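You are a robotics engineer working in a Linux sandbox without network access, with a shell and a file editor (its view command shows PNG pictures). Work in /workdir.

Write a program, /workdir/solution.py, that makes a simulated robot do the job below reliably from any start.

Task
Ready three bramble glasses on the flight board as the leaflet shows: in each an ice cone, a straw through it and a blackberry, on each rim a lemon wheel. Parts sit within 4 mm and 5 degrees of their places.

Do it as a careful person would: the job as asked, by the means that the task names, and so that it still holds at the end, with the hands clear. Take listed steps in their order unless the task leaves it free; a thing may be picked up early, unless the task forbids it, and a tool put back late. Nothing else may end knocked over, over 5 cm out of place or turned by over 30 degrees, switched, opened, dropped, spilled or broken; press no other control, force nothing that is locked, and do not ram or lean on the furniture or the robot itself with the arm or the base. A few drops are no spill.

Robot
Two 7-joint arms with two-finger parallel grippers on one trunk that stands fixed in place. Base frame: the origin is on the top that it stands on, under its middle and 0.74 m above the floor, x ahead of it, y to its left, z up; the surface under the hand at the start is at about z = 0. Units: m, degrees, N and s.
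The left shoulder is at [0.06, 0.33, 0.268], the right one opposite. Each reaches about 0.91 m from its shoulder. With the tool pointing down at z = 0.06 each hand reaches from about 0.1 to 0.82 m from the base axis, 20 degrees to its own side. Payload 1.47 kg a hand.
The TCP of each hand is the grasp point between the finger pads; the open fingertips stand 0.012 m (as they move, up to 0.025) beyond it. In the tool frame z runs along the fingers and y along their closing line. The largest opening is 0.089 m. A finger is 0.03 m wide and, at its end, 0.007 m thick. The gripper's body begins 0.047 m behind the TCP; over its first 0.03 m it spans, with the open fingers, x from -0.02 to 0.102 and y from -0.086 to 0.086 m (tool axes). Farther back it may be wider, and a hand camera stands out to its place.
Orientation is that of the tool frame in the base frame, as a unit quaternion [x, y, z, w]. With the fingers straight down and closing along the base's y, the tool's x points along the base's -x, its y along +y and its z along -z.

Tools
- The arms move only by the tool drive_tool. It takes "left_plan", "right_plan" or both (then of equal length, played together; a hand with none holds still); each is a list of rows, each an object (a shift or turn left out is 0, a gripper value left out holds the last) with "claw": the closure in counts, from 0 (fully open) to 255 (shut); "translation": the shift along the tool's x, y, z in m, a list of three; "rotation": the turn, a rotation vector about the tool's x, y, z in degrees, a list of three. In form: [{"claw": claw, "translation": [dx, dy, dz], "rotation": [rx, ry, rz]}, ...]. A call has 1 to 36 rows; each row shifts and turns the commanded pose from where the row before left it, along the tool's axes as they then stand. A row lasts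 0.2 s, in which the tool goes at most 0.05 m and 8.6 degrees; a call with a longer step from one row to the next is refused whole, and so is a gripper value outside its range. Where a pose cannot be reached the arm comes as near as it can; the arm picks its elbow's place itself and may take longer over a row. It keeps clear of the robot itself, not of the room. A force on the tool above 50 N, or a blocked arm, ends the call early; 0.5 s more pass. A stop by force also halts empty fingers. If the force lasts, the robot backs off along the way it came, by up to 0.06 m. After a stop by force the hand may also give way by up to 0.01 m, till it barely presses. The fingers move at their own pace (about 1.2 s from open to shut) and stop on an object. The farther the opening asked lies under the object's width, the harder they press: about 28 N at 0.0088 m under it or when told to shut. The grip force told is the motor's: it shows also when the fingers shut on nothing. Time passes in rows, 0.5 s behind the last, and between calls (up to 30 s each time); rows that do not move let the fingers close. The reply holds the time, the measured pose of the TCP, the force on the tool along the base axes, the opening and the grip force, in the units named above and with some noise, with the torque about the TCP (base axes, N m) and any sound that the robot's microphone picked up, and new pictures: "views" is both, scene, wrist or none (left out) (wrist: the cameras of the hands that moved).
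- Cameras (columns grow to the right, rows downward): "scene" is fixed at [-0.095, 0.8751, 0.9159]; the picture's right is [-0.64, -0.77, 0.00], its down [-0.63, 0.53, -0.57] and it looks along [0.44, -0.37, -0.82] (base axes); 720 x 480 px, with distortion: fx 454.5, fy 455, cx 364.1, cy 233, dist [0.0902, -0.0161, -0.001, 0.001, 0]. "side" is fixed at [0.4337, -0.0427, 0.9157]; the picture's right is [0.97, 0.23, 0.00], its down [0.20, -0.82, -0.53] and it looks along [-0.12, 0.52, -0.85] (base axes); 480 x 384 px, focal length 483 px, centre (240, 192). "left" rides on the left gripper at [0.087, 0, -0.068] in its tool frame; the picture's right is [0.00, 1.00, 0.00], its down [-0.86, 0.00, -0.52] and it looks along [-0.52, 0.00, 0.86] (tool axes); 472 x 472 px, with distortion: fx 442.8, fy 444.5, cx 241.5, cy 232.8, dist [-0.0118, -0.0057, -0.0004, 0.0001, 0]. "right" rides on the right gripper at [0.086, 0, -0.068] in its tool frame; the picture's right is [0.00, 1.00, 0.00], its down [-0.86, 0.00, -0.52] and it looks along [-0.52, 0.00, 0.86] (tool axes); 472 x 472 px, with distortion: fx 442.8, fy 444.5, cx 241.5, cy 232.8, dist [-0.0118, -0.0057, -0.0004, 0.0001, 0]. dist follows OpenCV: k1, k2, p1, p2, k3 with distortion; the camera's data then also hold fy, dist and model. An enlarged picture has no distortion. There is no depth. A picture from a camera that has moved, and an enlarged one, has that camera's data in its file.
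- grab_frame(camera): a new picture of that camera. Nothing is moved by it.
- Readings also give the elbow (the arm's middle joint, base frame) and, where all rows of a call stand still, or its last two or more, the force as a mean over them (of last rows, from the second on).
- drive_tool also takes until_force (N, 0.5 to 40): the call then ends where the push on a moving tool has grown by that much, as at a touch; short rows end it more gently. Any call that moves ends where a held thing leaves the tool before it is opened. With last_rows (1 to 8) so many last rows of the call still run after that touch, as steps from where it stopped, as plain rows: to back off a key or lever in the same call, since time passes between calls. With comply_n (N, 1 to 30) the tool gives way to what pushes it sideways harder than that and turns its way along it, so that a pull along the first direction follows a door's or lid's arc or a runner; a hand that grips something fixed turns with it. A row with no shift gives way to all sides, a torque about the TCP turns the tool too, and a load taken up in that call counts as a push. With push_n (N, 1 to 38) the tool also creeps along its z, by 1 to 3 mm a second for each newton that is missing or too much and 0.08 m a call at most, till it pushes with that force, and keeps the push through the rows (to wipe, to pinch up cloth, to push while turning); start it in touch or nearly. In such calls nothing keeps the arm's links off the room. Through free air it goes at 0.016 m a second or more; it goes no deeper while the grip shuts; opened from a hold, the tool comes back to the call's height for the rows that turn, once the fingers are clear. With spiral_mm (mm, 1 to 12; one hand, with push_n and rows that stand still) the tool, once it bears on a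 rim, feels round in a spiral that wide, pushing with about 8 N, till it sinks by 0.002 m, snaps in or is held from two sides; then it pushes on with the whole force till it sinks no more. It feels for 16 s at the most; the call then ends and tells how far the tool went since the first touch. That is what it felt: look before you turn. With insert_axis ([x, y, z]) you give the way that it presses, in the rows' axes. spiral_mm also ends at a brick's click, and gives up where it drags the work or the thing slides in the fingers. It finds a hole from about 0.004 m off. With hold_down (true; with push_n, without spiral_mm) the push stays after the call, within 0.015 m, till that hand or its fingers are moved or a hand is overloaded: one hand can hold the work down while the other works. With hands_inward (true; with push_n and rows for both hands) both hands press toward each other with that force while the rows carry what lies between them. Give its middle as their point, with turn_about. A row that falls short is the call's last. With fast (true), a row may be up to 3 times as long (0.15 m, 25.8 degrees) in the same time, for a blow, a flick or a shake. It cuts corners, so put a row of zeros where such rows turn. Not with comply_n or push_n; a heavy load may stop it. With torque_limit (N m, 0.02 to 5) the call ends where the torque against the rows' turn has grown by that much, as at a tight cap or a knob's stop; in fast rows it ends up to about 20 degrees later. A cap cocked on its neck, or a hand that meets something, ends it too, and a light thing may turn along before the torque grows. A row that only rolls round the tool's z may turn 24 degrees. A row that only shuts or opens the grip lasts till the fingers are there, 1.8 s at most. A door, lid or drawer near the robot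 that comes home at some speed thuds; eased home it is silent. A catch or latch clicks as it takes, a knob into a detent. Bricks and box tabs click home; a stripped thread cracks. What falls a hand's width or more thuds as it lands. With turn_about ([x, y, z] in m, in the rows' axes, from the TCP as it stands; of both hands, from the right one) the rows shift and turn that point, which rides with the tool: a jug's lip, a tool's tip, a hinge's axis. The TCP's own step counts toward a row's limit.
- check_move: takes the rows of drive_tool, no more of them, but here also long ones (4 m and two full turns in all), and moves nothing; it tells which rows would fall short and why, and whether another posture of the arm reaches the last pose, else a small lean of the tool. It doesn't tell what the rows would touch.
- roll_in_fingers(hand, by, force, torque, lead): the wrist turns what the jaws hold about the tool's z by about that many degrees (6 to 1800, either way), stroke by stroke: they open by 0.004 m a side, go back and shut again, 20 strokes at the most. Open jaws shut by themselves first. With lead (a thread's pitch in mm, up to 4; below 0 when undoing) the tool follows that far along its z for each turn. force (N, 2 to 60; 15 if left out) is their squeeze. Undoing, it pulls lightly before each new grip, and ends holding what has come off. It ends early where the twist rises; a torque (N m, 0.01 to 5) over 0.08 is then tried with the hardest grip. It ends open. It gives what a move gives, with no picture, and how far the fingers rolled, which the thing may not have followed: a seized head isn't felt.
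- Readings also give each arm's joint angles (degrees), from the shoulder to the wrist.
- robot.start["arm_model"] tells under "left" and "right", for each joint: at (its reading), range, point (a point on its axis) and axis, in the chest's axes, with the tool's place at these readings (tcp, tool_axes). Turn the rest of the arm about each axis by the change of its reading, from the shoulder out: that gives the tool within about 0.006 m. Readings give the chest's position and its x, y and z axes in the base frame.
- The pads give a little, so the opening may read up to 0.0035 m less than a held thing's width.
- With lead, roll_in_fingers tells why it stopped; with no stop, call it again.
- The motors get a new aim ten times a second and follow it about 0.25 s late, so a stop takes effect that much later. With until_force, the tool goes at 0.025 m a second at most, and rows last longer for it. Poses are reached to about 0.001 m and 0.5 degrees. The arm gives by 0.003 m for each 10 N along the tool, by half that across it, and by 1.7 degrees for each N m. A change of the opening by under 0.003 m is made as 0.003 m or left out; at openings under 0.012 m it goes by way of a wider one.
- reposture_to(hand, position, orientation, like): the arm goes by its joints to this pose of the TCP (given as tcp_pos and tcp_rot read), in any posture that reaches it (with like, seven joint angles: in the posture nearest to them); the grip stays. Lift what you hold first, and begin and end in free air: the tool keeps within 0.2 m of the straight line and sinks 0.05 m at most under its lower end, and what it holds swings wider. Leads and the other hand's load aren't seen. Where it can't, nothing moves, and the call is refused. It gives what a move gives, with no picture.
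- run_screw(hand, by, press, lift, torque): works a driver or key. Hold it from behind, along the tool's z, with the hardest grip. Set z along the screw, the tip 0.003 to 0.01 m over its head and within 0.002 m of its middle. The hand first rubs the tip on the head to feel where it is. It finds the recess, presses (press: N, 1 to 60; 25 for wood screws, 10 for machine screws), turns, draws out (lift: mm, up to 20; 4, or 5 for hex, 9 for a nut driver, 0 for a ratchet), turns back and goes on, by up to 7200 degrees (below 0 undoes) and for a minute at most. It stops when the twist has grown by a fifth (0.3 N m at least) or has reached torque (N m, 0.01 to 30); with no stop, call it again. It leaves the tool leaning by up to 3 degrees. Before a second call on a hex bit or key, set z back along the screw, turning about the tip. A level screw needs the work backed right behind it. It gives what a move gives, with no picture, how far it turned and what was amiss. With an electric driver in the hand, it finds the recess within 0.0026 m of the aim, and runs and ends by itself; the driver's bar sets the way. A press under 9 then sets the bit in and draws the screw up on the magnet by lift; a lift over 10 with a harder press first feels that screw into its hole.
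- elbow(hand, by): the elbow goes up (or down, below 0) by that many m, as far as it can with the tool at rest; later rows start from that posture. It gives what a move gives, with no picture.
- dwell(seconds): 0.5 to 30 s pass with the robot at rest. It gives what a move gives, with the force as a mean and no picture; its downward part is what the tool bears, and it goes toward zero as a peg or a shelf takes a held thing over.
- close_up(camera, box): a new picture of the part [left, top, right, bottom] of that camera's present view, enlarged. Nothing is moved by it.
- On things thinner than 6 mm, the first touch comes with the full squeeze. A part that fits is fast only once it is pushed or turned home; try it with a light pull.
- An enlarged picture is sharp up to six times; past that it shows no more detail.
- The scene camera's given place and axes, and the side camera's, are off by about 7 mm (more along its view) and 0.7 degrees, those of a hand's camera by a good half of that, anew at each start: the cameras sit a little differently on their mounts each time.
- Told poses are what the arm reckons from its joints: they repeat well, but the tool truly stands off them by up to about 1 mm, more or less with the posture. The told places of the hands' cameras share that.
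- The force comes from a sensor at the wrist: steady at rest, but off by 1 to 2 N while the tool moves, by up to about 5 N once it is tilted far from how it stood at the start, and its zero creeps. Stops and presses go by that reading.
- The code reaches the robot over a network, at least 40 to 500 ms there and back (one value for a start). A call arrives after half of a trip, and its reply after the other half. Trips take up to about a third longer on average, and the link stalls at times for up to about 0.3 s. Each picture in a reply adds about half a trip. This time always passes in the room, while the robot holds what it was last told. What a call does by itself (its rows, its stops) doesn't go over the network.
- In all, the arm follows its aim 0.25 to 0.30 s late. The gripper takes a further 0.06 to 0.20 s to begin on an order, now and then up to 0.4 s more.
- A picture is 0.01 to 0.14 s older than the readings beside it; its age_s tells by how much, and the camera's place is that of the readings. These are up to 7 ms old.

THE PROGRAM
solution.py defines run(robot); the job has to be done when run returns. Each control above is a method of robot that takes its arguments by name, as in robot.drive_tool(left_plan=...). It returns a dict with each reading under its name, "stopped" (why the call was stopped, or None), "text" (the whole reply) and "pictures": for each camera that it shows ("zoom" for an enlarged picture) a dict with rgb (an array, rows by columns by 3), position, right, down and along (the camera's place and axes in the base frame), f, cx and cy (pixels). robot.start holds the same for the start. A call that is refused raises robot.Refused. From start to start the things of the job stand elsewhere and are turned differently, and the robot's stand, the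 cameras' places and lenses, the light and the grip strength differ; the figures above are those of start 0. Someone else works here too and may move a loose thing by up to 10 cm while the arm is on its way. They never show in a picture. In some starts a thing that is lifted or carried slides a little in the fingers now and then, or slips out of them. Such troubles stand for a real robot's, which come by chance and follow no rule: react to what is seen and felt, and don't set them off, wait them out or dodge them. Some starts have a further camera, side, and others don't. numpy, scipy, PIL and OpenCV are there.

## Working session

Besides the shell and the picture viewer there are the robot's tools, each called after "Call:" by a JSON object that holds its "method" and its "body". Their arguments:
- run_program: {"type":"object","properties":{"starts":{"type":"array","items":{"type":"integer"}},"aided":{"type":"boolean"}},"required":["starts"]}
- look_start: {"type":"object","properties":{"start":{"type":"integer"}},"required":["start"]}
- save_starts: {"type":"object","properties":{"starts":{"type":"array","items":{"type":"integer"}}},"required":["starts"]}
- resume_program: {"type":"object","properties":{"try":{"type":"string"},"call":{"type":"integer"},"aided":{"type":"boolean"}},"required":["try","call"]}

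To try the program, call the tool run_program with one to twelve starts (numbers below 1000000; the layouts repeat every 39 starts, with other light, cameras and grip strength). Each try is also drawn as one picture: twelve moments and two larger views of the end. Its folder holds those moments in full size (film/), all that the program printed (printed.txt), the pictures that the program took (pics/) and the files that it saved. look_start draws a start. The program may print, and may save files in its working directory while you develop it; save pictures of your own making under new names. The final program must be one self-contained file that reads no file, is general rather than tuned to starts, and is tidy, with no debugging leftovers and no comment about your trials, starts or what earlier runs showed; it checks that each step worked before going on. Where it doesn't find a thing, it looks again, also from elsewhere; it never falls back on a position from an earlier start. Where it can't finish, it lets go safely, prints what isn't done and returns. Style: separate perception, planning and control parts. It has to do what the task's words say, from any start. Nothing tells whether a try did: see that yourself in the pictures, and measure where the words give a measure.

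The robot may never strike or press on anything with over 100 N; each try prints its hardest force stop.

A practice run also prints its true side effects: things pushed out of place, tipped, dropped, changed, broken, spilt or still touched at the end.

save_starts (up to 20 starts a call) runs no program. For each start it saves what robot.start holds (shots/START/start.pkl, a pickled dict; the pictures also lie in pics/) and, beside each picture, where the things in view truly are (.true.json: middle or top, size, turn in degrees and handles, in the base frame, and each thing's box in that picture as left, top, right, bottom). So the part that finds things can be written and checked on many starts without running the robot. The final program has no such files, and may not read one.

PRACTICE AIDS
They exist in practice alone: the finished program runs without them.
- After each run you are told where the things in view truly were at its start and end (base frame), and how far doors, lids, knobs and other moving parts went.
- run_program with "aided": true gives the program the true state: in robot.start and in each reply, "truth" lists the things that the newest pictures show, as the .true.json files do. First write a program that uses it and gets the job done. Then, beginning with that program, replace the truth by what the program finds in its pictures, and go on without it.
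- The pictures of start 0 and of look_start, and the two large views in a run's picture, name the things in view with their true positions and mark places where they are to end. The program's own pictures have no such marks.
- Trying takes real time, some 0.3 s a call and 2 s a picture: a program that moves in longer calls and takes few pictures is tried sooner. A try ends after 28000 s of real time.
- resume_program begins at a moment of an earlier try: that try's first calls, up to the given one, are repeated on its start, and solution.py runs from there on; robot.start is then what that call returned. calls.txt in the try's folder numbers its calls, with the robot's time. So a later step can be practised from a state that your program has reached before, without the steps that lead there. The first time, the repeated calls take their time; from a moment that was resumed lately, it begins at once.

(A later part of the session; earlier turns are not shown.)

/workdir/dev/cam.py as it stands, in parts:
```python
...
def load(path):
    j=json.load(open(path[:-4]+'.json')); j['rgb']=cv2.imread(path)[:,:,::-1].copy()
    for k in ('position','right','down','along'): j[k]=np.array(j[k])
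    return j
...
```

```bash
cd /workdir && cat parts/25_fallen.py parts/26_scene.py parts/35_handling.py
```

```text
# ======================================================================================
# Perception: parts that have fallen
# ======================================================================================

def blurred(image, width):
    return np.where(np.isfinite(image), cv2.GaussianBlur(np.nan_to_num(image), (0, 0), width), np.nan)


def spots_in(image, width):
    """What is left of the image when all that is `width` pixels wide or more is taken away."""
    return image - cv2.morphologyEx(np.nan_to_num(image), cv2.MORPH_OPEN, np.ones((width, width), np.uint8))


def dark_spots(view, width, low, high):
    return ramp(spots_in(6 - view.channel("light"), width), low, high)


def flanks(half_widths, heights):
    """Points on both sides of a part's axis."""
    return np.array([[0, side * y, z] for y, z in np.broadcast(half_widths, heights) for side in (-1, 1)])


def attitudes(tilts, step, turn=rot_y):
    return np.array([rot_z(yaw) @ turn(tilt) for tilt in np.radians(tilts)
                     for yaw in np.linspace(0, 2 * np.pi, int(360 / step * max(np.sin(tilt), 0.5)), False)])


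@dataclass(frozen=True)
class Clue:
    """How a fallen part shows: `image` is high at the points `on` and low at each set of points in `off`."""
    kind: Kind
    image: callable
    on: np.ndarray
    off: tuple
    heights: tuple      # that its middle may have
    turns: np.ndarray   # that it may have


AXIS = np.linspace(-1, 1, 9)
CLUES = (
    Clue(GLASS, lambda view: blurred(dark_spots(view, 5, 0.02, 0.12), 3),
         np.vstack([flanks(0.035, 0.03 * AXIS - 0.015), circle(0.031, -0.04, 16)]),
         (np.vstack([flanks(0.048, 0.04 * AXIS), flanks(0.015, 0.012 + 0.015 * AXIS)]),), (0.039,), attitudes([87], 8)),
    *(Clue(CONE, lambda view: blurred(view.channel("pale"), 2), flanks(0.015 - 0.008 * AXIS, 0.046 * AXIS),
           (flanks(0.027 - 0.009 * AXIS, 0.055 * AXIS),), heights, attitudes(tilts, 8))
      for heights, tilts in (((0.02, 0.028, 0.036), [101]), ((0.04, 0.048, 0.056), [80, 65, 50]))),
    Clue(STRAW, lambda view: blurred(spots_in(view.channel("purple"), 17), 2), 0.078 * AXIS[:, None] * UP,
         (np.array([-0.09 * UP, 0.09 * UP]),), np.arange(0.003, 0.13, 0.004), attitudes(np.arange(90, 0, -5), 3)),
    Clue(WHEEL, lambda view: blurred(view.channel("yellow"), 2), on_wheel(0.018, 12), (on_wheel(0.028, 8),),
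         np.arange(0.012, 0.045, 0.004), attitudes([0, 20, 40], 15, rot_x)),
    Clue(WHEEL, lambda view: blurred(ramp(view.channel("light") - np.nanmedian(view.channel("light")), -0.2, 0.5), 1.5),
         np.vstack([on_wheel(0.017, 9, 0.003), on_wheel(0.009, 5, 0.003)]),
         (on_wheel(0.026, 12), [0, 0.003, -0.01] + 0.006 * AXIS[::2, None] * UP), (0.004, 0.009), attitudes([90], 10, rot_x)),
    Clue(BERRY, lambda view: blurred(dark_spots(view, 45, 0.3, 1.2), 1.5), circle(0.006, 0, 8), (circle(0.015, 0, 12),),
         np.arange(0.008, 0.036, 0.004), attitudes([0], 60)))

# How a part can rest on the bare table: which of its axes has what angle to the vertical, and its middle's height.
RESTS = {GLASS: ((2, 87, 0.0385),), CONE: ((2, 99.8, 0.0191),), STRAW: ((2, 90, STRAW_RADIUS),), BERRY: ((2, 0, 0.0085),),
         WHEEL: ((1, 0, WHEEL_THICKNESS / 2), (1, 90, WHEEL_RADIUS))}


def least_fallen_quality(part):
    return {GLASS: 0.22, CONE: 0.38, STRAW: 0.5, WHEEL: 0.48 if part.lying else 0.3, BERRY: 0.45}[part.kind]


def search_fallen(clue, views, cells):
    """The poses that suit the clue best, well apart from each other."""
    images = [clue.image(view) for view in views]

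    def mean_at(points):
        values = [np.nan_to_num(sample(image, view.project(points)), nan=0.1) for view, image in zip(views, images)]
        return (np.min(values, 0) + np.mean(values, 0)).mean(-1) / 2

    def score(turn):
        on, *off = (mean_at(middles[:, None] + points @ turn.T) for points in (clue.on, *clue.off))
        return on - np.max(off, 0) - (middles[:, 2] + (SOLIDS[clue.kind] @ turn[2]).min() < -0.004)

    layers = [np.c_[cells, np.full(len(cells), z)] for z in clue.heights]
    core = circle(np.abs(clue.on[:, :2]).max() / 2, 0, 4)
    middles = np.vstack([layer[mean_at(layer[:, None] + core) > 0.3 * (clue.kind is not GLASS) - 0.01] for layer in layers])
    middles = np.random.default_rng(0).permutation(middles)[:2000000 // len(clue.turns)]
    scores, found = np.array([score(turn) for turn in clue.turns]) if len(middles) else np.zeros(1), []
    while len(found) < 8 and scores.max() > 0.15:
        turn, middle = np.unravel_index(scores.argmax(), scores.shape)
        found.append(Pose(middles[middle], clue.turns[turn]))
        scores[:, np.linalg.norm(middles - middles[middle], axis=1) < APART[clue.kind]] = 0
    return found


def fit_fallen(part, views):
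    """Fits a part that may lie or lean in any way. A rest on the bare table is preferred if it fits as well."""
    kind, pose = part.kind, part.pose
    for share in (1, 0.5):
        turn = share * {STRAW: 0.03, WHEEL: 0.15, BERRY: 0.5}.get(kind, 0.07)
        swivels = [swivel(axis, turn) for axis in pose.rot.T[{WHEEL: [0, 2], BERRY: [2]}.get(kind, [0, 1])]]
        best = fit_outline(TRACES[kind], views, pose, on_table(0.002 * share) + [slide(UP, 0.003 * share)] + swivels, 5)
        pose = best.pose
    for index, angle, height in RESTS[kind]:
        axis = pose.rot[:, index]
        change = np.arccos(np.clip(axis[2], -1, 1)) - np.radians(angle if axis[2] > -0.7 else 180)
        if abs(change) < 0.4 and abs(pose.pos[2] - height) < 0.007:
            rest = Pose(at_height(pose.pos, height), matrix_of(change * unit(np.cross(axis, UP) + 1e-9)) @ pose.rot)
            fit = fit_standing(Part(kind, rest), views, 0.001)
            best = fit if fit.quality > 0.85 * best.quality else best
    return best


def find_fallen(kind, views, grid, room):
    """The parts of one kind that seem to lie or lean on the grid, the plainest first."""
    cells = grid.places(np.argwhere(np.ones(grid.shape)))
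    fits = [fit_fallen(Part(kind, pose), views) for clue in CLUES if clue.kind is kind
            for pose in search_fallen(clue, views, cells[room.admits(cells.T, 0.02)])]
    return [Part(kind, fit.pose) for fit in sorted(fits, key=lambda fit: -fit.quality)
            if fit.quality > 0.8 * least_fallen_quality(Part(kind, fit.pose)) and fit.shown > 0.5]


def with_slot(pose, views):
    """A wheel's pose, turned about its axis to where the pictures show the slot."""
    turns, contrast = rot_y(np.radians(np.arange(0.0, 360, 2))), 0
    for view in views:
        facing = unit(view.eye().pos - pose.pos) @ pose.rot[:, 1]
        strips = np.array([[[x, np.sign(facing) * WHEEL_THICKNESS / 2, -r] for r in np.linspace(0.003, 0.016, 10)]
                           for x in (-0.0045, -0.003, -0.0015, 0.0015, 0.003, 0.0045)])
        pixels = view.project(pose.apply(np.einsum("tij,srj->stri", turns, strips)))
        values = np.stack([sample(view.channel(name), pixels) for name in ("grey", "gold")], -1).reshape(3, 2, -1, 10, 2)
        left, middle, right = np.nan_to_num(values.mean(1))
        contrast += abs(facing) * np.minimum(*(np.linalg.norm(middle - side, axis=2).mean(1) for side in (left, right)))
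    return Pose(pose.pos, pose.rot @ turns[np.argmax(contrast)])
class Station:
    """One seat of the board, with the parts that have been put there."""

    def __init__(self, board, index):
        self.board, self.index, self.parts = board, index, {}

    @property
    def seat(self):
        return self.board.pose.apply([self.index * SEAT_PITCH, 0, 0])

    def awaits(self, kind):
        """Whether a part of this kind is still to be placed or checked, has its support, and supports nothing."""
        return (not (kind in self.parts and self.parts[kind].checked) and all(k in self.parts for k in RESTS_ON[kind])
                and not any(kind in RESTS_ON[k] for k in self.parts))

    def base(self, kind):
        """The part that receives one of this kind."""
        return self.board if kind is GLASS else self.parts[CONE if kind is STRAW else GLASS]

    def receivers(self, kind):
        """What the fingers may come close to when they work on a part of this kind here."""
        return [self.parts.get(GLASS), self.parts.get(CONE) if kind in (STRAW, BERRY) else None]

    def axis(self, kind):
        """A point on the axis round which a part of this kind is placed."""
        return self.seat if kind is GLASS else self.base(kind).pos


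class Scene:
    """What is believed about the room and the job's things."""

    def __init__(self):
        self.room = Room()
        self.board = None
        self.surveyed = None    # the board's pose as it was measured along with a camera's errors
        self.direction = 0.0    # the leaflet's long axis, from the board's; the board looks the same from both ends
        self.stations = []
        self.stock = []         # the parts that are not on the board
        self.empty_places = []  # where a part was believed to be, and was not

    def set_board(self, board):
        self.board = board
        self.stations = sorted((Station(board, index) for index in (-1, 0, 1)),
                               key=lambda station: level_distance(station.seat, SHOULDER["left"]))

    def see_board(self, pose):
        """The survey of the board is more exact than a passing look, as long as the board stays where it was.

        If it was moved, what stands on it has gone along."""
        first = self.surveyed
        stayed = level_distance(pose.pos, first.pos) < 0.004 and abs(wrap(pose.yaw - first.yaw)) < 0.025
        change = (first if stayed else pose) @ self.board.pose.inverse()
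        for part in self.placed() + [self.board]:
            part.pose = change @ part.pose

    @property
    def yaw(self):
        return self.board.pose.yaw + self.direction

    def target(self, kind, station):
        """Where a part of this kind is wanted now.

        A falling berry wedges the cone aside, and can be let down but not raised: till it is in, the cone leads."""
        axis = station.axis(kind)
        if kind is CONE and BERRY not in station.parts:
            axis = axis + cone_lead(self.yaw)
        elif kind is GLASS:
            axis = axis - GLASS_LAG * heading(self.yaw + BERRY.bearing)
        return Target(kind, axis, self.yaw)

    def misfit(self, part, station):
        """How far a placed part is from its place, as a shift and as an angle."""
        place = self.target(part.kind, station).poses()[0]
        turn = abs(wrap(part.pose.yaw - place.yaw, np.pi)) if part.kind is WHEEL else 0.0
        return part.pos - place.pos, max(part.pose.tilt, turn)

    def placed(self, kind=None):
        return [part for station in self.stations for part in station.parts.values() if kind in (None, part.kind)]

    def stocked(self, kind):
        return [part for part in self.stock if part.kind is kind]

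    def hiding(self, part):
        """The placed parts that can hide this one. A glass's wall bends the light too much for what is inside it."""
        return [other for other in self.placed()
                if other is not part and (other.kind is not GLASS or part.kind in (BOARD, CONE, BERRY))]

    def forget(self, part):
        """The part is no longer where it was; nor is what rested on it."""
        self.stock = [other for other in self.stock if other is not part]
        for station in self.stations:
            if station.parts.get(part.kind) is part:
                station.parts = {kind: other for kind, other in station.parts.items()
                                 if part.kind not in (kind, *RESTS_ON[kind])}

    def posts(self, without=()):
        parts = self.stock + self.placed() + [self.board]
        return np.vstack([np.zeros((0, 4))] + [part.posts() for part in parts if part and part not in without])

    def obstacles(self, part, station):
        """The posts to keep clear of in taking the part, and those in putting it in its place at the station."""
        placing = self.posts([part] + station.receivers(part.kind))
        return placing if level_distance(part.pos, station.seat) < RIM_RADIUS + 0.005 else self.posts([part]), placing

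    def clearing(self, part, lying=False):
        """A few roomy places on the bare table where the part could stand, or lie. A straw cannot stand."""
        places, posts, chosen = self.room.clearings(), self.posts([part]), []
        leeway = (np.linalg.norm(places[:, None] - posts[:, :2], axis=2) - posts[:, 2]).min(1)
        reach = np.linalg.norm(places - SHOULDER["left"][:2], axis=1)
        merit = np.minimum(np.minimum(leeway, self.room.wall_y - places[:, 1]), 0.16) - 0.3 * np.abs(reach - 0.42)
        for k in np.argsort(-merit):
            roomy = leeway[k] > 0.04 + part.kind.height / 2
            if roomy and len(chosen) < 6 and all(level_distance(places[k], other) > 0.08 for other in chosen):
                chosen.append(places[k])
        _, tilt, height = RESTS[part.kind][0] if lying or part.kind is STRAW else (2, 0, part.kind.height / 2)
        tilts = WHEEL_ROLLS if part.kind is WHEEL else [np.radians(tilt)]
        return Spots(part.kind, [Pose(at_height(place, height), rot_z(yaw) @ rot_y(tilt))
                                 for place, yaw, tilt in product(chosen, np.arange(8) * np.pi / 4, tilts)])


@dataclass(frozen=True)
class Grip:
    """How the fingers take a kind of part."""
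    height: float       # of the point that the pads cover, in the part's frame
    bite: float         # how far the fingertips reach past that point
    wide: float         # the opening on the way in
    asks: tuple         # the openings to ask for, one after the other, till the squeeze is enough
    squeeze: float      # in N
    holds: tuple        # the least and the greatest opening at which the fingers rest on the part
    loose: float        # the opening that lets go
    rises: tuple        # over the pick, from where the hand looks at the part: first and last
    descents: tuple     # over the place, likewise
    leans: tuple        # in degrees, the preferred one first
    aside: float = 0.0  # leaning fingers shift by this times the lean's sine, to keep their lower corners high


GRIPS = {
    GLASS: Grip(0.032, 0.012, FULL_OPENING, (0.07,), 10, (0.075, 0.084), FULL_OPENING, (0.11, 0.04), (0.11, 0.015),
                (0, -15, -30, 15, -42, 30)),
    CONE: Grip(0.040, 0.013, 0.05, (0.0,), 10, (0.022, 0.036), 0.036, (0.11, 0.035), (0.1, 0.012),
               (0, -15, 15, -30, 30)),
    STRAW: Grip(0.065, 0.015, 0.026, (0.0052, 0.0045, 0.0045, 0.0045), 2, (0.005, 0.0075), 0.016, (0.085, 0.04),
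                (0.135, 0.108), (0, 15, -15)),
    WHEEL: Grip(0.0055, 0.0, 0.024, (0.007,) + (0.0063,) * 6, 1.2, (0.0064, 0.009), 0.014, (0.09, 0.028), (0.06, 0.028),
                (0, -15, 15, -30, 30, 45, -45)),
    BERRY: Grip(0.0, 0.004, 0.036, (), 0.72, (0.0165, 0.0229), 0.026, (0.09, 0.028), (0.06, 0.012),
                (-15, 15, -30, 30, -45, 45, 0), aside=0.014),
}
STEEP_LEANS = (40, 30, -55, -70, -90, 90, -105, 105, 70, -120, 120)
LYING_GRIPS = {
    **GRIPS,
    GLASS: replace(GRIPS[GLASS], height=0.026, bite=0.006, holds=(0.071, 0.084), leans=STEEP_LEANS),
    CONE: replace(GRIPS[CONE], height=0.025, bite=0.008, wide=0.06, holds=(0.022, 0.048), loose=0.054, leans=STEEP_LEANS),
    STRAW: replace(GRIPS[STRAW], height=0.06, bite=0.012, leans=(0, -15, 15, -35, -50, -60, -70, 30, 45, -90, 90, -110)),
    WHEEL: Grip(0.0, 0.0015, 0.0575, (), 1.0, (0.039, 0.0445), 0.052, (0.09, 0.028), (), (35, 40, 30), aside=-0.0223),
}   # a lying wheel is taken by its rind, between the fingers' lower corners
WHEEL_ROLLS = np.radians(sorted(range(-165, 181, 15), key=abs))
CONE_TIP = Grip(0.046, 0.0015, 0.029, (0.018,), 5, (0.02, 0.027), 0.029, (0.085, 0.015), (), (0, -15, 15, -30, 30, -45, 45))


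def grip_of(part):
    return (LYING_GRIPS if part.lying else GRIPS)[part.kind]


def grasp_of(grip, turn, lean):
    """The tool's pose in the part's frame."""
    rot = tool_axes(turn, lean)
    offset = [-grip.aside * np.sin(lean), 0, grip.bite - fingertip_reach(np.mean(grip.holds))]
    return Pose(grip.height * UP + rot @ offset, rot)


def like_turns(kind):
    """Turns about its own z after which a part of this kind is the same as before."""
    step = {WHEEL: np.pi, BERRY: np.pi, CONE: CONE_FLAT}.get(kind, np.radians(15))
    return step * np.arange(round(2 * np.pi / step))


def cone_lead(yaw):
    return CONE_LEAD * heading(yaw + BERRY.bearing + CONE_FLAT / 2)


@dataclass
class Target:
    """Where a part is to go: in the glass with this axis, the leaflet's long axis lying at the bearing `yaw`."""
    kind: Kind
    axis: np.ndarray
    yaw: float

    def poses(self):
        """A berry slides to the middle of the cone's flat that it falls on, so one flat is to face its place."""
        kind, direction = self.kind, self.yaw + (BERRY if self.kind is CONE else self.kind).bearing
        pos = at_height(self.axis, kind.final_height) + kind.offset * heading(direction)
        if kind is BERRY:
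            return [Pose(pos, rot_z(direction + turn) @ rot_x(roll))       # it rolls as it falls, so any roll will do
                    for roll in np.radians([0, -15, 15, -30, 30, -45, 45, -60, 60]) for turn in (np.pi / 2, -np.pi / 2)]
        return [standing(pos, direction + turn) for turn in like_turns(kind)]

    def release(self, pose, grasp):
        """The tool's pose at which the part is let go.

        The fingers do not fit between cone and glass: they come as low as they can, and a berry drops the last bit."""
        tool = pose @ grasp
        if self.kind is not BERRY:
            return tool
        grip, margin = GRIPS[BERRY], 0.002
        outline = ([(x, 0) for x in np.linspace(-0.015, 0.015, 13)]
                   + [(x, back) for x in (-0.015, 0.015) for back in np.linspace(0, 0.02, 11)])
        points = tool.apply([[x, side * y, fingertip_reach(grip.holds[1]) - back] for x, back in outline
                             for y in (grip.holds[1] / 2 - 0.001, grip.loose / 2 + 0.008) for side in (-1, 1)])
        radii, cone_radii = (np.linalg.norm((points - axis)[:, :2], axis=1)
                             for axis in (self.axis, self.axis + cone_lead(self.yaw)))
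        flank = np.interp(cone_radii - margin, [CONE_TOP_RADIUS, CONE_FOOT_RADIUS],
                          CONE.final_height + CONE_SOLID[[-1, 0], 2])
        floor = np.where(radii > RIM_RADIUS - LIP_RADIUS - margin, RIM_HEIGHT + margin, flank)
        return tool.shifted((floor - points[:, 2]).max() * UP)

    def stands(self, grasp):
        stands = []
        for pose in self.poses():
            if (pose @ grasp).rot[2, 2] < (-0.3 if self.kind is STRAW else -0.6):
                tool = self.release(pose, grasp)
                drop = tool.pos[2] - (pose @ grasp).pos[2]
                cost = 500 * max(drop - 0.027, 0) + 4 * max(tool.rot[2, 0] - 0.1, 0) * (self.kind is STRAW)
                stands.append(Stand(tool.rot, [tool.pos + GRIPS[self.kind].descents[0] * UP, tool.pos], cost, note=pose))
        return stands


@dataclass
class Spots:
    """Poses in which a part may be set down for the time being; the more upright, the better."""
    kind: Kind
    poses: list

    def stands(self, grasp):
        tools = [pose @ grasp for pose in self.poses]
        return [Stand(tool.rot, [tool.pos + GRIPS[self.kind].rises[0] * UP, tool.pos], 2 * pose.tilt, note=pose)
                for pose, tool in zip(self.poses, tools) if tool.rot[2, 2] < -0.3 and abs(tool.rot[2, 1]) < 0.2]


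def upright_grasps(part, in_passing=False):
    """For each lean of the fingers, the grasps that the part's symmetry allows.

    A berry is taken by its ends; if it is only to be set down elsewhere, any way will do."""
    grip, turns = GRIPS[part.kind], like_turns(part.kind) + np.pi / 2 * (part.kind is BERRY)
    leans = grip.leans
    if part.kind is BERRY and in_passing:
        turns, leans = like_turns(GLASS), leans + (60, -60)
    return [[grasp_of(grip, turn, lean) for turn in turns] for lean in np.radians(leans)]


def fallen_grasps(part):
    """Grasps from the side of the part's top, with the closing line level and the fingertips just clear of the ground.

    A wheel can be gripped from any side, and then be rolled upright step by step.
    A long part that is gripped squarely can only be laid elsewhere, and is taken by its middle for that."""
    kind, grip, grasps = part.kind, grip_of(part), []
    ground = part.pose.apply(SOLIDS[kind])[:, 2].min() + 0.0008
    corners = [[x, 0, fingertip_reach(np.mean(grip.holds))] for x in (-0.015, 0.015)]
    if kind is WHEEL:
        rolls, leans, turn = WHEEL_ROLLS, grip.leans if part.lying else [0], np.pi / 2 * part.lying
    else:
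        rolls, leans, turn = [0.0], grip.leans, bearing(part.pose.rot[2])
    for roll, lean, side in product(rolls, np.radians(leans), (0, np.pi)):
        how = replace(grip, height=0.0) if abs(lean) > 1.3 else grip
        tool = Pose(part.pos, part.pose.rot @ rot_y(roll)) @ grasp_of(how, turn + side, lean)
        if tool.rot[2, 2] < -0.45 and (abs(tool.rot[2, 1]) < 0.15 or not part.lying):
            grasps.append([part.pose.inverse() @ tool.shifted(max(ground - tool.apply(corners)[:, 2].min(), 0) * UP)])
    return grasps


def pick_stands(part, grasps):
    tools = [part.pose @ grasp for grasp in grasps]
    return [Stand(tool.rot, [tool.pos + GRIPS[part.kind].rises[0] * UP, tool.pos], note=grasp)
            for grasp, tool in zip(grasps, tools)]


def plan_pick(part, target, pick_space, place_space, now):
    """Stands to take the part from, such that it can be brought to the target afterwards; the best first.

    After a miss, another one comes first."""
    grip, options = grip_of(part), []
    choices = upright_grasps(part, isinstance(target, Spots)) if part.upright else fallen_grasps(part)
    for rank, grasps in enumerate(choices):
        penalty = 0.2 * rank
        if len(options) > part.misses and options[0].cost < penalty + 1.2:
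            break
        picks = best_stands(pick_space, pick_stands(part, grasps), hand_balls(grip.wide), now)
        if not picks:
            continue
        places = best_stands(place_space, target.stands(picks[0].note), hand_balls(grip.loose), picks[0].posture, count=1)
        options += [replace(pick, cost=pick.cost + place.cost + penalty) for pick in picks for place in places]
        options.sort(key=lambda stand: stand.cost)
    first = part.misses % max(len(options), 1)
    return options[first:] + options[:first]


def plan_feel(cone, space, now):
    """Stands from which the hand can grip a cone and turn to and fro round it; the more upright, the better it feels."""
    balls = hand_balls(GRIPS[CONE].wide)
    balls = np.vstack([np.c_[balls[:, :3] @ rot_z(turn * CONE_FLAT), balls[:, 3]] for turn in (-0.4, 0.4)])
    stands = [replace(stand, cost=10 * stand.note.rot[2, 0] ** 2)
              for grasps in upright_grasps(cone) for stand in pick_stands(cone, grasps)]
    return best_stands(space, stands, balls, now)


def cone_tip_stands(cone, direction):
    """Stands to pinch a cone's top from, round its straw, with the jaws closing along this bearing."""
    frame, stands = standing(at_height(cone.pos, CONE.final_height), direction), []
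    for turn in (np.pi / 2, -np.pi / 2):
        for rank, lean in enumerate(np.radians(CONE_TIP.leans)):
            tool = frame @ grasp_of(CONE_TIP, turn, lean)
            stands.append(Stand(tool.rot, [tool.pos + CONE_TIP.rises[0] * UP, tool.pos], cost=0.3 * rank))
    return stands


def plan_parking(space, now, busy):
    """Stands that keep an arm high, near its shoulder, and as far as can be from the space over the busy places."""
    side, hand, outward = space.side, hand_balls(FULL_OPENING), np.sign(SHOULDER[space.side][1])
    q = np.concatenate([postures(side, SHOULDER[side] + radius * heading(angle) + rise * UP, tool_axes(angle + turn))[::3]
                        for angle in outward * np.radians([75, 50, 25, 10, 0]) for radius in (0.3, 0.24)
                        for rise in (0.1, 0.2) for turn in np.arange(4) * np.pi / 2])
    gap = space.gap(q, hand)
    q, gap = q[gap > 0], gap[gap > 0]
    centres, radii = arm_balls(side, q, hand)
    leeway = np.mean([np.minimum(post_gaps(centres, radii, np.array([[*place[:2], 0, 0.55]])), 0.3) for place in busy], 0)
    cost = awkwardness(side, q, now) + tightness(gap) - 15 * leeway
    return [Stand(None, [], posture=q[k]) for k in np.argsort(cost)[:40:5]]


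def look_stands(point, distances, slants, turns, toward=None):
    """Stands from which the camera looks at the point, standing off the vertical by `slants` toward `turns`."""
    stands = []
    for rank, distance in enumerate(distances):
        for slant in slants:
            for turn in turns:
                rot = tool_axes(turn, slant - CAMERA_SLANT)
                along = rot @ [-np.sin(CAMERA_SLANT), 0, np.cos(CAMERA_SLANT)]
                place = point - distance * along - rot @ CAMERA_IN_TOOL
                cost = 0.5 * rank + 2 * abs(slant - slants[0]) + (0 if toward is None else 2 - 2 * np.cos(turn - toward))
                stands.append(Stand(rot, [place], cost))
    return stands
```

```bash
cd /workdir && cat parts/40_control.py; cat dev/debug.py; cat dev/build.py
```

```text
# ======================================================================================
# Control: one arm with its gripper and camera
# ======================================================================================

class Setback(Exception):
    """A step did not go as planned."""


class NoWay(Setback):
    """The arm cannot get to the work."""

    def __init__(self):
        super().__init__("the arm finds no way there")


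class Refusal(Setback):
    """The robot has refused a call; nothing has moved."""


class Dropped(Setback):
    """The held part has left the fingers."""

    def __init__(self):
        super().__init__("a part has slipped out of the fingers")


class Missing(Setback):
    """A thing is not where it was believed to be."""

    def __init__(self, kind, part=None):
        super().__init__(f"a {kind.name} was not found")
        self.kind, self.part = kind, part


class Rig:
    """The robot and its newest readings."""

    def __init__(self, robot):
        self.robot, self.reply = robot, robot.start

    def call(self, control, **arguments):
        try:
            reply = getattr(self.robot, control)(**arguments)
        except self.robot.Refused as refusal:
            raise Refusal(f"{control} was refused: {refusal}") from None
        self.reply = {**self.reply, **reply}
        if "left the tool" in (reply.get("stopped") or ""):
            raise Dropped
        return reply


class Hand:
    MAX_ROWS, ROW_TIME = 36, 0.2

    def __init__(self, rig, side):
        self.rig, self.side = rig, side
        self.camera = Camera()

    def reading(self, name):
        return np.array(self.rig.reply[f"{self.side}_{name}"], float)

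    @property
    def pos(self):
        return self.reading("tcp_pos")

    @property
    def rot(self):
        return Rotation.from_quat(self.reading("tcp_rot")).as_matrix()

    @property
    def pose(self):
        return Pose(self.pos, self.rot)

    @property
    def posture(self):
        return np.radians(self.reading("joint angles"))

    @property
    def opening(self):
        return float(self.reading("opening"))

    @property
    def squeeze(self):
        return float(self.reading("finger_force"))

    def drive(self, rows, **options):
        """Plays the rows; returns why they were stopped, or None."""
        for first in range(0, len(rows), self.MAX_ROWS):
            plan = {f"{self.side}_plan": rows[first:first + self.MAX_ROWS]}
            stopped = self.rig.call("drive_tool", **plan, **options)["stopped"]
            if stopped:
                return stopped
        return None

    def rows_through(self, poses, speed):
        """Rows along straight lines through the poses, easing in and out of each."""
        rows, pos, rot = [], self.pos, self.rot
        for goal, goal_rot in poses:
            shift, turn = goal - pos, rotvec_of(rot.T @ goal_rot)
            count = int(np.ceil(max(np.linalg.norm(shift) / (speed * self.ROW_TIME), np.linalg.norm(turn) / 0.13, 1)))
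            shares = np.r_[0.5, np.ones(count - 1), 0.5] if count > 1 else np.ones(1)
            for share in shares / shares.sum():
                rows.append({"translation": (share * shift @ rot).tolist(),
                             "rotation": np.degrees(share * turn).tolist()})
                rot = rot @ matrix_of(share * turn)
            pos = goal
        return rows

    def move_through(self, poses, speed=0.15):
        stopped = self.drive(self.rows_through(poses, speed))
        if stopped:
            raise Setback(f"the {self.side} hand was stopped: {stopped}")

    def move(self, pos, rot=None, speed=0.15):
        self.move_through([(pos, self.rot if rot is None else rot)], speed)

    def settle_at(self, pos, rot, speed=0.1):
        """Moves, and trims what is left of the error."""
        for _ in range(3):
            self.move(pos, rot, speed)
            if np.linalg.norm(self.pos - pos) < 0.0003 and np.linalg.norm(rotvec_of(self.rot.T @ rot)) < 0.002:
                return
        if np.linalg.norm(self.pos - pos) > 0.002:
            raise Setback(f"the {self.side} hand does not reach its aim")

    def tip_error(self, pos, rot):
        """How far the fingertips are from where they would be with the tool at this pose."""
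        return self.pos - pos + fingertip_reach(self.opening) * (self.rot - rot)[:, 2]

    def settle_finely(self, pos, rot, direction):
        """The joints come to rest only at steps, which are about a millimetre at the tool.

        This tries one such rest after the other, till the error along the direction is small."""
        rng = np.random.default_rng(0)
        for count in range(20):
            error = self.tip_error(pos, rot)
            if abs(error @ direction) < 0.0001 + 0.00001 * count and np.linalg.norm(error) < 0.0009:
                return
            aside, roll = np.cross(direction, rng.uniform(-0.0005, 0.0005, 3)), rot_z(rng.uniform(-0.01, 0.01))
            self.move(pos + aside, rot @ roll, 0.02)

    def settle_to_pinch(self, pos, rot):
        """The fingers' first stroke after a move may shake the joints into another rest, so it is made beforehand."""
        opening = self.opening
        for count in range(1, 7):
            self.settle_finely(pos, rot, rot[:, 1])
            rest = self.pose
            self.set_opening(opening + 0.004 * (count % 2))
            if np.linalg.norm(self.tip_error(rest.pos, rest.rot)) < 0.00025:
                return

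    def feel_toward(self, pos, force, speed=0.02):
        """Moves till the push on the tool has grown by `force`; tells whether it has."""
        return bool(self.drive(self.rows_through([(pos, self.rot)], speed), until_force=force))

    def bearing_side(self, depth):
        """Presses the load lightly on what it has touched, about `depth` under the TCP, and lifts it clear again.

        Returns the level direction in which the point of touch lies."""
        pos, force, moment = self.pos, self.reading("wrist_force"), self.reading("moment")
        self.move(pos - 0.0015 * UP, speed=0.01)
        force, moment = self.reading("wrist_force") - force, self.reading("moment") - moment
        self.move(pos + 0.002 * UP, speed=0.02)
        return unit(np.cross(UP, moment + depth * np.cross(UP, force)) + 1e-9)

    @staticmethod
    def claw(opening):
        return float(255 * (1 - np.clip(opening / FULL_OPENING, 0, 1)))

    def mean_squeeze(self):
        """One reading is too noisy to tell a light grip from a mere touch."""
        readings = [self.squeeze]
        for _ in range(5):
            self.rig.call("dwell", seconds=0.5)
            readings.append(self.squeeze)
        return np.mean(readings)

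    def holds(self, grip):
        """Whether the fingers squeeze something of the right width."""
        return (grip.holds[0] < self.opening < grip.holds[1] + 0.001
                and (self.squeeze > grip.squeeze or self.mean_squeeze() > grip.squeeze / 2))

    def set_opening(self, opening):
        self.drive([{"claw": self.claw(opening)}])
        return self.opening

    def close_on(self, asks, enough):
        """Asks for one opening after the other till the squeeze is enough, so that soft parts are not dented."""
        for count, ask in enumerate(asks):
            if count:
                self.set_opening(max(ask + 0.006, 0.013))   # small changes of the opening are not carried out
            self.set_opening(ask)
            if self.squeeze >= enough:
                return

    def close_gently(self, narrowest, widest, enough):
        """Closes on a soft part whose width lies between these two.

        The jaws come to rest only at steps a millimetre apart, and press hard on a thing that is a whole step wider.
        So each try goes to a step just under the last opening that was too wide; where none lies, the jaws are
        turned round in mid-stroke, which shifts the steps."""
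        step, wide, too_wide, squeeze = 0.001, widest + 0.013, widest, 0.0
        for _ in range(60):
            rests = np.array([self.set_opening(wide - less) for less in (0.001, 0.005, 0.009, 0.004)])
            phase = np.angle(np.exp(2j * np.pi * rests / step).mean()) / (2 * np.pi)
            aim = step * (np.floor(too_wide / step - 0.2 - phase) + phase)
            if aim > too_wide - (0.75 - 0.25 * squeeze / enough) * step:
                self.set_opening(aim + 0.35 * step)
                too_wide, squeeze = aim, self.mean_squeeze()
                if squeeze >= enough or aim < narrowest:
                    return
            self.drive([{"claw": self.claw(wide - 0.01 * (k % 2 == 0)), "translation": [0, 0, 0.0002 * (-1) ** k]}
                        for k in range(6)])

    def reposture(self, posture):
        origins, axes = link_frames(self.side, posture)
        reply = self.rig.call("reposture_to", hand=self.side, position=origins[6].tolist(),
                              orientation=Rotation.from_matrix(axes[6]).as_quat().tolist(),
                              like=np.degrees(posture_to_ask(self.side, posture)).tolist())
        if reply["stopped"]:
            raise Setback(f"the {self.side} arm was stopped: {reply['stopped']}")

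    def can_reach(self, poses):
        rows = self.rows_through(poses, 0.2)[:self.MAX_ROWS]
        return "fall short" not in self.rig.call("check_move", **{f"{self.side}_plan": rows})["text"]

    def view(self):
        picture = self.rig.call("grab_frame", camera=self.side)["pictures"][self.side]
        return View(self.camera, picture, self.pose, self.opening)


class Arm:
    """Takes a hand from stand to stand, clear of everything that the scene knows of."""
    STRAYED = 0.15      # a joint that is farther than this from what was asked

    def __init__(self, hand, other, scene):
        self.hand, self.other, self.scene = hand, other, scene

    def space(self, without=(), other_posture=None):
        other_posture = self.other.posture if other_posture is None else other_posture
        centres, radii = arm_balls(self.other.side, other_posture[None], hand_balls(self.other.opening))
        return Space(self.hand.side, self.scene.room, self.scene.posts(without), np.c_[centres[0], radii])

    def travel(self, stands, load=None):
        """Goes to the first of the stands that there is a way to, and returns it. `load` is the held Part."""
        hand, space, balls = self.hand, self.space([load]), hand_balls(self.hand.opening)
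        if load:
            balls = np.vstack([balls, Part(load.kind, hand.pose.inverse() @ load.pose).balls()])
        for stand in stands:
            upright = hand.rot.T @ UP
            level = load and load.kind is not BERRY and (stand.rot @ upright)[2] > np.cos(LEANING)
            with suppress(Refusal):
                if self.reach(stand.posture, space, balls, upright if level else None) and self.can_work(stand, space):
                    return stand
        raise NoWay

    def reach(self, goal, space, balls, upright):
        """Goes to the posture, if there is a route. Where the robot strays from that, the rest is planned anew."""
        hand = self.hand
        for _ in range(3):
            route = plan_route(space, hand.posture, goal, balls, upright)
            if route is None:
                break
            steps = [q for a, b in zip([hand.posture] + route, route) for q in hops(hand.side, a, b)]
            for posture in steps:
                self.hop(posture, space, balls)
                if posture is steps[-1]:
                    return True
                if np.abs(hand.posture - posture).max() > self.STRAYED:
                    break
        return False

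    def hop(self, posture, space, balls):
        """A short move by the joints. Close to its own body the robot takes it only as rows, where it picks the
        elbow's way itself; so that way is foreseen and checked."""
        hand = self.hand
        try:
            hand.reposture(posture)
        except Refusal:
            origins, axes = link_frames(hand.side, np.linspace(hand.posture, posture, 4)[1:])
            poses = list(zip(origins[:, 6], axes[:, 6]))
            path = follow_through(hand.side, hand.posture, poses)
            clear = space.gap(path[3:], balls).min() > 0 and np.abs(path[-1] - posture).max() < 0.2
            if not clear or not hand.can_reach(poses):
                raise
            hand.move_through(poses)

    def can_work(self, stand, space):
        """Whether the arm can go along the stand's path from the posture that it has really taken."""
        hand, poses = self.hand, [(place, stand.rot) for place in stand.path]
        if len(poses) < 2:
            return True
        path = follow_through(hand.side, hand.posture, poses)
        return space.gap(path, hand_balls(hand.opening), links_only=True).min() > -0.012 and hand.can_reach(poses)

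    def go_to_best(self, stands, opening=None, without=(), load=None):
        balls = hand_balls(opening or self.hand.opening)
        return self.travel(best_stands(self.space(without), stands, balls, self.hand.posture), load)

    @cached_property
    def parking(self):
        """Stands out of the other arm's way, the best first."""
        places = [part.pos for part in self.scene.stock] + 3 * [station.seat for station in self.scene.stations]
        busy = [place for place in places if level_distance(place, SHOULDER[self.other.side]) < 0.75]
        return plan_parking(self.space(), self.hand.posture, busy or [(0.3, 0.0), (0.3, -0.3)])

    def park(self):
        self.travel(self.parking)

    def look_at(self, point, distances, slants=(0.0, 0.25, 0.5), toward=None, unlike=None):
        """A view of the point, if possible from the bearing `toward`; with `unlike`, from another side than that view."""
        turns = np.radians(np.arange(0.0, 360, 30))
        if unlike:
            turns = turns[np.cos(turns - bearing(unlike.tool.rot[:, 0])) < 0.3]
        self.go_to_best(look_stands(np.asarray(point, float), distances, slants, turns, toward))
        return self.hand.view()



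import pickle, sys, time, traceback
np.set_printoptions(precision=1,suppress=True,linewidth=200)
LOG=open('log.txt','w'); REC=[]; G={'n':0,'truth':[],'clock':0}
NAMES={'serving glass':GLASS,'ice cone':CONE,'purple straw':STRAW,'lemon wheel':WHEEL,'garnish blackberry':BERRY,'flight board':BOARD}
def say(*a): print('%4d'%G['n'],*a,file=LOG,flush=True)
def mm(v): return np.round(np.asarray(v,float)*1000,1)
def caller(k=2):
    f=sys._getframe(k); out=[]
    while f and len(out)<3:
        if f.f_code.co_name not in ('measured','sight','go_to_best','wrapped','<lambda>','<listcomp>','<genexpr>','traced'): out.append(f.f_code.co_name)
        f=f.f_back
    return out
_call=Rig.call
def call(self,control,**a):
    try: r=_call(self,control,**a)
    except Refusal as e: say('   refusal',control,str(e)[:90],caller()); raise
    except Dropped: G['n']+=1; say('   DROPPED',control,self.reply['stopped'][:40],mm(self.reply[G['job'].worker.hand.side+'_tcp_pos'])); raise
    G['n']+=1; G['clock']=r.get('clock',G['clock'])
    if 'truth' in r and control=='grab_frame': G['truth']=r['truth']
    heard=[l for l in r['text'].split('\n') if 'heard' in l]
    if heard or (r['stopped'] and 'asked' not in r['stopped'] and 'it sank' not in r['stopped']): say('   !!',control,r['stopped'],heard,mm(self.reply[G['job'].worker.hand.side+'_tcp_pos']))
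    if control=='check_move' and 'fall short' in r['text']: say('   short:',r['text'][:160].replace('\n',' '))
    return r
Rig.call=call
_view=Hand.view
def view(self):
    v=_view(self); v.truth=G['truth']; v.index=len(REC)
    REC.append(dict(side=self.side,n=G['n'],tag='/'.join(caller()),truth=v.truth,tool=(v.tool.pos,v.tool.rot),opening=v.opening,cam={k:x for k,x in self.rig.reply['pictures'][self.side].items() if k!='rgb'},q=self.posture,mount=self.camera.mount,wood=self.camera.wood,fits=[]))
    return v
Hand.view=view
def err(kind,pose,truth):
    c=[t for t in truth if NAMES.get(t['name']) is kind]
    if not c: return ''
    t=min(c,key=lambda t:np.linalg.norm(t['centre']-pose.pos))
    return 'ERR %s tilt %d'%(mm(pose.pos-t['centre']),t['tilt'])+(' yaw %.0f'%np.degrees(wrap(pose.yaw-np.radians(t['yaw']),np.pi)) if kind in(WHEEL,BERRY,BOARD) else '')
def trace_fit(name):
    f=globals()[name]
    def traced(part,views,*a,**k):
        fit=f(part,views,*a,**k); who=caller()[0]; V=views if isinstance(views,list) else [views]
        if who not in ('plain_in_all','calibrate','find_standing','find_fallen','fit_fallen') and V:
            REC[V[-1].index]['fits'].append((name,part.kind.name,(part.pose.pos,part.pose.rot),(fit.pose.pos,fit.pose.rot),fit.quality))
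            say('  v%d %s %s %s q %.2f sh %.2f%s moved %s tilt %.1f'%(V[-1].index,who,name[4:],part.kind.name,fit.quality,fit.shown,'' if fit.confirms(part.kind) else ' UNCONFIRMED',mm(fit.pose.pos-part.pos),np.degrees(fit.pose.tilt)),err(part.kind,fit.pose,V[-1].truth))
        return fit
    globals()[name]=traced
for name in [n for n in list(globals()) if n.startswith('fit_') and n!='fit_outline']: trace_fit(name)
def trace(cls,name,after=None,before=None):
    if not hasattr(cls,name): return
    f=getattr(cls,name)
    def wrapped(self,*a,**k):
        if before: say(*before(self,*a,**k))
        try: r=f(self,*a,**k)
        except Setback as e: say('  SETBACK in',name,type(e).__name__,e); raise
        if after: say(*after(self,r,*a,**k))
        return r
    setattr(cls,name,wrapped)
_next=Job.next_step
def next_step(self):
    r=_next(self)
    if r and r!=G.get('step'): say('==',r[0].name,r[1].index,'t=%d'%G['clock'])
    G['step']=r; return r
Job.next_step=next_step
trace(Job,'review',before=lambda s:('== review t=%d'%G['clock'],))
trace(Scout,'examine',after=lambda s,r,p:('  EXAMINED',r,mm(p.pos),'tilt %.0f'%np.degrees(p.pose.tilt),'lying' if p.lying else ''))
trace(Handler,'set_down',after=lambda s,r,sp:('  SETDOWN',mm(s.scene.stock[-1].pos),'tilt %.0f'%np.degrees(s.scene.stock[-1].pose.tilt)))
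_jrun=Job.run
def jrun(self):
    try: _jrun(self)
    except Exception: say('Error',traceback.format_exc()); print(traceback.format_exc()[-600:]); raise
Job.run=jrun
for name in ('take','put','insert'): trace(Handler,name)
trace(Job,'check'); trace(Job,'bring')
trace(Handler,'shift_cone',before=lambda s,st,a,d,e=None:('  SHIFT',mm(d*heading(a)),'back' if d<0 else '','again' if e else '','skews',mm(s.skews)))
trace(Hand,'settle_finely',after=lambda s,r,p,rot,d:('  fine %.2f'%(s.tip_error(p,rot)@d*1000),mm(s.tip_error(p,rot))))
trace(Scout,'inspect',after=lambda s,r,st,kinds:('  MISFIT',*['%s %s %.0f'%(k.name,mm(s.scene.misfit(st.parts[k],st)[0]),np.degrees(s.scene.misfit(st.parts[k],st)[1])) for k in kinds],'UNSEEN '+str([p.kind.name for p in r]) if r else ''))
trace(Scout,'find_board_again',after=lambda s,r:('board again',mm(s.scene.board.pos)))
def lost(s,r,k,*a,**kw):
    T={}
    for r in REC[-6:]:
        for t in r['truth']:
            if NAMES.get(t['name']) is k: T[tuple(t['centre'])]=t
    return ('TRUE',k.name,['%s %d'%(mm(t['centre']).round().astype(int),t['tilt']) for t in T.values()])
trace(Job,'search',after=lost)
trace(Scout,'look_round_board',after=lambda s,r:('ORIENT',s.hand.side,mm(s.hand.camera.mount)))
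trace(Arm,'park',after=lambda s,r:('park',s.hand.side,mm(s.hand.pos)))
_flat=flat_of
def flat_of(t,w,l):
    r=_flat(t,w,l); say('  flat %.1f lean %.0f'%(np.degrees(r),np.degrees(l)),np.round(w*1000,2).tolist()); return r
trace(Worker,'effort',after=lambda s,r,p,*a:('  eff',s.hand.side,'%.1f'%r) if caller(3)[0] in ('assign',) else ('',))
trace(Job,'garnish_effort',after=lambda s,r,d:('effort %.1f %.1f'%(d,r),))
trace(Scout,'take_stock',after=lambda s,r,k,*a,**kw:('stock',k.name,[mm(p.pos).round().tolist() for p in s.scene.stocked(k)]))
trace(Scout,'survey',after=lambda s,r:('room %.2f %.2f %.2f'%(s.room.wall_y,s.room.back_x,s.room.clutter_y),'mount',mm(s.hand.camera.mount)))
trace(Hand,'close_on',after=lambda s,r,*a:('  closed %.1f mm %.1f N lean %.0f'%(s.opening*1000,s.squeeze,np.degrees(np.arcsin(-s.rot[2,0]))),))
trace(Hand,'close_gently',after=lambda s,r,*a:('  closed %.1f mm %.1f N lean %.0f t=%d'%(s.opening*1000,s.squeeze,np.degrees(np.arcsin(-s.rot[2,0])),G['clock']),))
trace(Hand,'bearing_side',after=lambda s,r,*a:('  side',(r*100).round(),'toolx',(s.rot[:,0]*100).round()))
trace(Hand,'move',after=lambda s,r,*a,**k:('   moved',mm(s.pos),s.reading('wrist_force'),mm(s.reading('moment'))) if caller(3)[0]=='bearing_side' else ('',))
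trace(Hand,'feel_toward',after=lambda s,r,p,*a,**k:('  feel',r,mm(s.pos-p),s.reading('wrist_force'),'lean %.0f'%np.degrees(np.arcsin(-s.rot[2,0]))))
trace(Arm,'travel',after=lambda s,r,*a,**k:('  travel cost %.1f'%r.cost,caller(3)[0]) if r.cost>3 else ('',))
_say=say
def say(*a):
    if a!=('',): _say(*a)
_rep=Hand.reposture
def rep(self,q):
    a=self.posture
    try: _rep(self,q)
    except Refusal: raise
    except Setback: say('  BLOCK from',np.degrees(a),'to',np.degrees(q),'at',np.degrees(self.posture)); raise
    if np.abs(self.posture-q).max()>.035: say('  OFFPOSTURE',np.degrees(q),'got',np.degrees(self.posture-q))
Hand.reposture=rep
_init=Job.__init__
def init(self,robot): _init(self,robot); G['job']=self
Job.__init__=init
_run=run
def run(robot):
    try: _run(robot)
    except Exception: say(traceback.format_exc()); print(traceback.format_exc()[-600:])
    finally:
        j=G['job']; say('UNDONE',j.undone()) if j.undone() else 0; pickle.dump(REC,open('rec.pkl','wb')); say('end t=%d cpu %d'%(G['clock'],time.process_time()))
        if j.scene.board: pickle.dump(dict(board=(j.scene.board.pos,j.scene.board.pose.yaw),direction=j.scene.direction),open('end.pkl','wb'))
        T={}
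        for r in REC[-8:]:
            for t in r['truth']: T[t['name'],tuple(t['centre'])]=t
        b=[t for t in T.values() if t['name']=='flight board']
        if b and j.scene.board:
            b=b[0]; yaw=np.radians(b['yaw']); yaw+=np.pi*(np.cos(yaw-j.scene.board.pose.yaw-j.scene.direction)<0)
            for kind in KINDS:
                out=[]
                for i in (-1,0,1):
                    f=Target(kind,b['centre']+i*SEAT_PITCH*heading(yaw),yaw).poses()[0]; c=[t for t in T.values() if NAMES.get(t['name']) is kind]
                    t=min(c,key=lambda t:np.linalg.norm(t['centre']-f.pos),default=None)
                    out.append('none' if t is None else '%s %d'%(mm(t['centre']-f.pos).round().astype(int),t['tilt'])+('/%.0f'%np.degrees(wrap(np.radians(t['yaw'])-f.yaw,np.pi)) if kind in(WHEEL,BERRY) else ''))
                say('FINAL',kind.name.ljust(12),*out)
_see=Scene.see_board
def see(s,p):
    b=s.board.pose; _see(s,p)
    if level_distance(b.pos,s.board.pos)>.001: say('  !! board moved',mm(s.board.pos-b.pos),np.degrees(s.board.pose.yaw-b.yaw).round(1))
Scene.see_board=see
import glob,sys
src=''.join(open(f).read() for f in sorted(glob.glob('/workdir/parts/*.py')))
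open('/workdir/dev/sol.py','w').write(src)
extra=''.join('\n'+open(f).read() for f in sys.argv[1:])
open('/workdir/solution.py','w').write(src.rstrip('\n')+'\n'+extra)
```

```bash
cd /workdir && ls runs/079_start95 && cat runs/079_start95/printed.txt | head -40; ls shots | head -3; python3 - <<'E'
import json,glob
f=sorted(glob.glob('shots/0/pics/*.true.json'))
print(f)
d=json.load(open(f[0]))
print(type(d))
for t in (d if isinstance(d,list) else d.get('things',d)):
    print(t)
E
```

```text
calls.txt
end.pkl
film
film.png
log.txt
pics
printed.txt
rec.pkl
solution.py
All three glasses are ready.
0
1
10
['shots/0/pics/000_left.true.json', 'shots/0/pics/000_right.true.json', 'shots/0/pics/000_scene.true.json', 'shots/0/pics/000_side.true.json']
<class 'dict'>
{'name': 'flight board', 'centre': [0.223, 0.578, 0.009], 'size': [0.33, 0.11, 0.018], 'yaw': 133.0, 'tilt': 0, 'foot_top_z': [0.0, 0.018], 'box': [282, -13, 337, 16]}
{'name': 'serving glass', 'centre': [0.193, 0.843, 0.048], 'size': [0.082, 0.082, 0.096], 'yaw': 82.0, 'tilt': 0, 'foot_top_z': [0.0, 0.096]}
{'name': 'ice cone', 'centre': [0.28, 0.293, 0.054], 'size': [0.058, 0.058, 0.1], 'yaw': -88.0, 'tilt': 0, 'foot_top_z': [0.004, 0.104]}
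{'name': 'purple straw', 'centre': [0.425, 0.192, 0.088], 'size': [0.006, 0.006, 0.16], 'yaw': -90.0, 'tilt': 0, 'foot_top_z': [0.008, 0.168]}
{'name': 'garnish blackberry', 'centre': [0.459, 0.494, 0.013], 'size': [0.022, 0.019, 0.018], 'yaw': -10.0, 'tilt': 0, 'foot_top_z': [0.004, 0.022], 'box': [286, 109, 307, 135]}
{'name': 'lemon wheel', 'centre': [0.443, 0.65, 0.032], 'size': [0.042, 0.007, 0.041], 'yaw': 27.0, 'tilt': 0, 'foot_top_z': [0.012, 0.053], 'box': [476, 87, 486, 127]}
{'name': 'serving glass', 'centre': [0.465, 0.779, 0.048], 'size': [0.082, 0.082, 0.096], 'yaw': 56.0, 'tilt': 0, 'foot_top_z': [0.0, 0.096]}
{'name': 'ice cone', 'centre': [0.37, 0.295, 0.054], 'size': [0.058, 0.058, 0.1], 'yaw': -18.0, 'tilt': 0, 'foot_top_z': [0.004, 0.104], 'box': [-3, -13, 85, 48]}
{'name': 'purple straw', 'centre': [0.47, 0.192, 0.088], 'size': [0.006, 0.006, 0.16], 'yaw': -90.0, 'tilt': 0, 'foot_top_z': [0.008, 0.168]}
{'name': 'garnish blackberry', 'centre': [0.459, 0.448, 0.013], 'size': [0.022, 0.019, 0.018], 'yaw': -1.0, 'tilt': 0, 'foot_top_z': [0.004, 0.022], 'box': [232, 109, 253, 135]}
{'name': 'lemon wheel', 'centre': [0.464, 0.61, 0.032], 'size': [0.042, 0.007, 0.041], 'yaw': 27.0, 'tilt': 0, 'foot_top_z': [0.012, 0.053], 'box': [423, 111, 454, 161]}
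{'name': 'serving glass', 'centre': [0.328, 0.805, 0.048], 'size': [0.082, 0.082, 0.096], 'yaw': -157.0, 'tilt': 0, 'foot_top_z': [0.0, 0.096]}
{'name': 'ice cone', 'centre': [0.46, 0.298, 0.054], 'size': [0.058, 0.058, 0.1], 'yaw': 52.0, 'tilt': 0, 'foot_top_z': [0.004, 0.104], 'box': [11, 88, 106, 180]}
{'name': 'purple straw', 'centre': [0.515, 0.192, 0.088], 'size': [0.006, 0.006, 0.16], 'yaw': -90.0, 'tilt': 0, 'foot_top_z': [0.008, 0.168]}
{'name': 'garnish blackberry', 'centre': [0.459, 0.402, 0.013], 'size': [0.022, 0.019, 0.018], 'yaw': 8.0, 'tilt': 0, 'foot_top_z': [0.004, 0.022], 'box': [179, 109, 200, 135]}
{'name': 'lemon wheel', 'centre': [0.484, 0.57, 0.032], 'size': [0.042, 0.007, 0.041], 'yaw': 27.0, 'tilt': 0, 'foot_top_z': [0.012, 0.053], 'box': [373, 134, 401, 183]}
```

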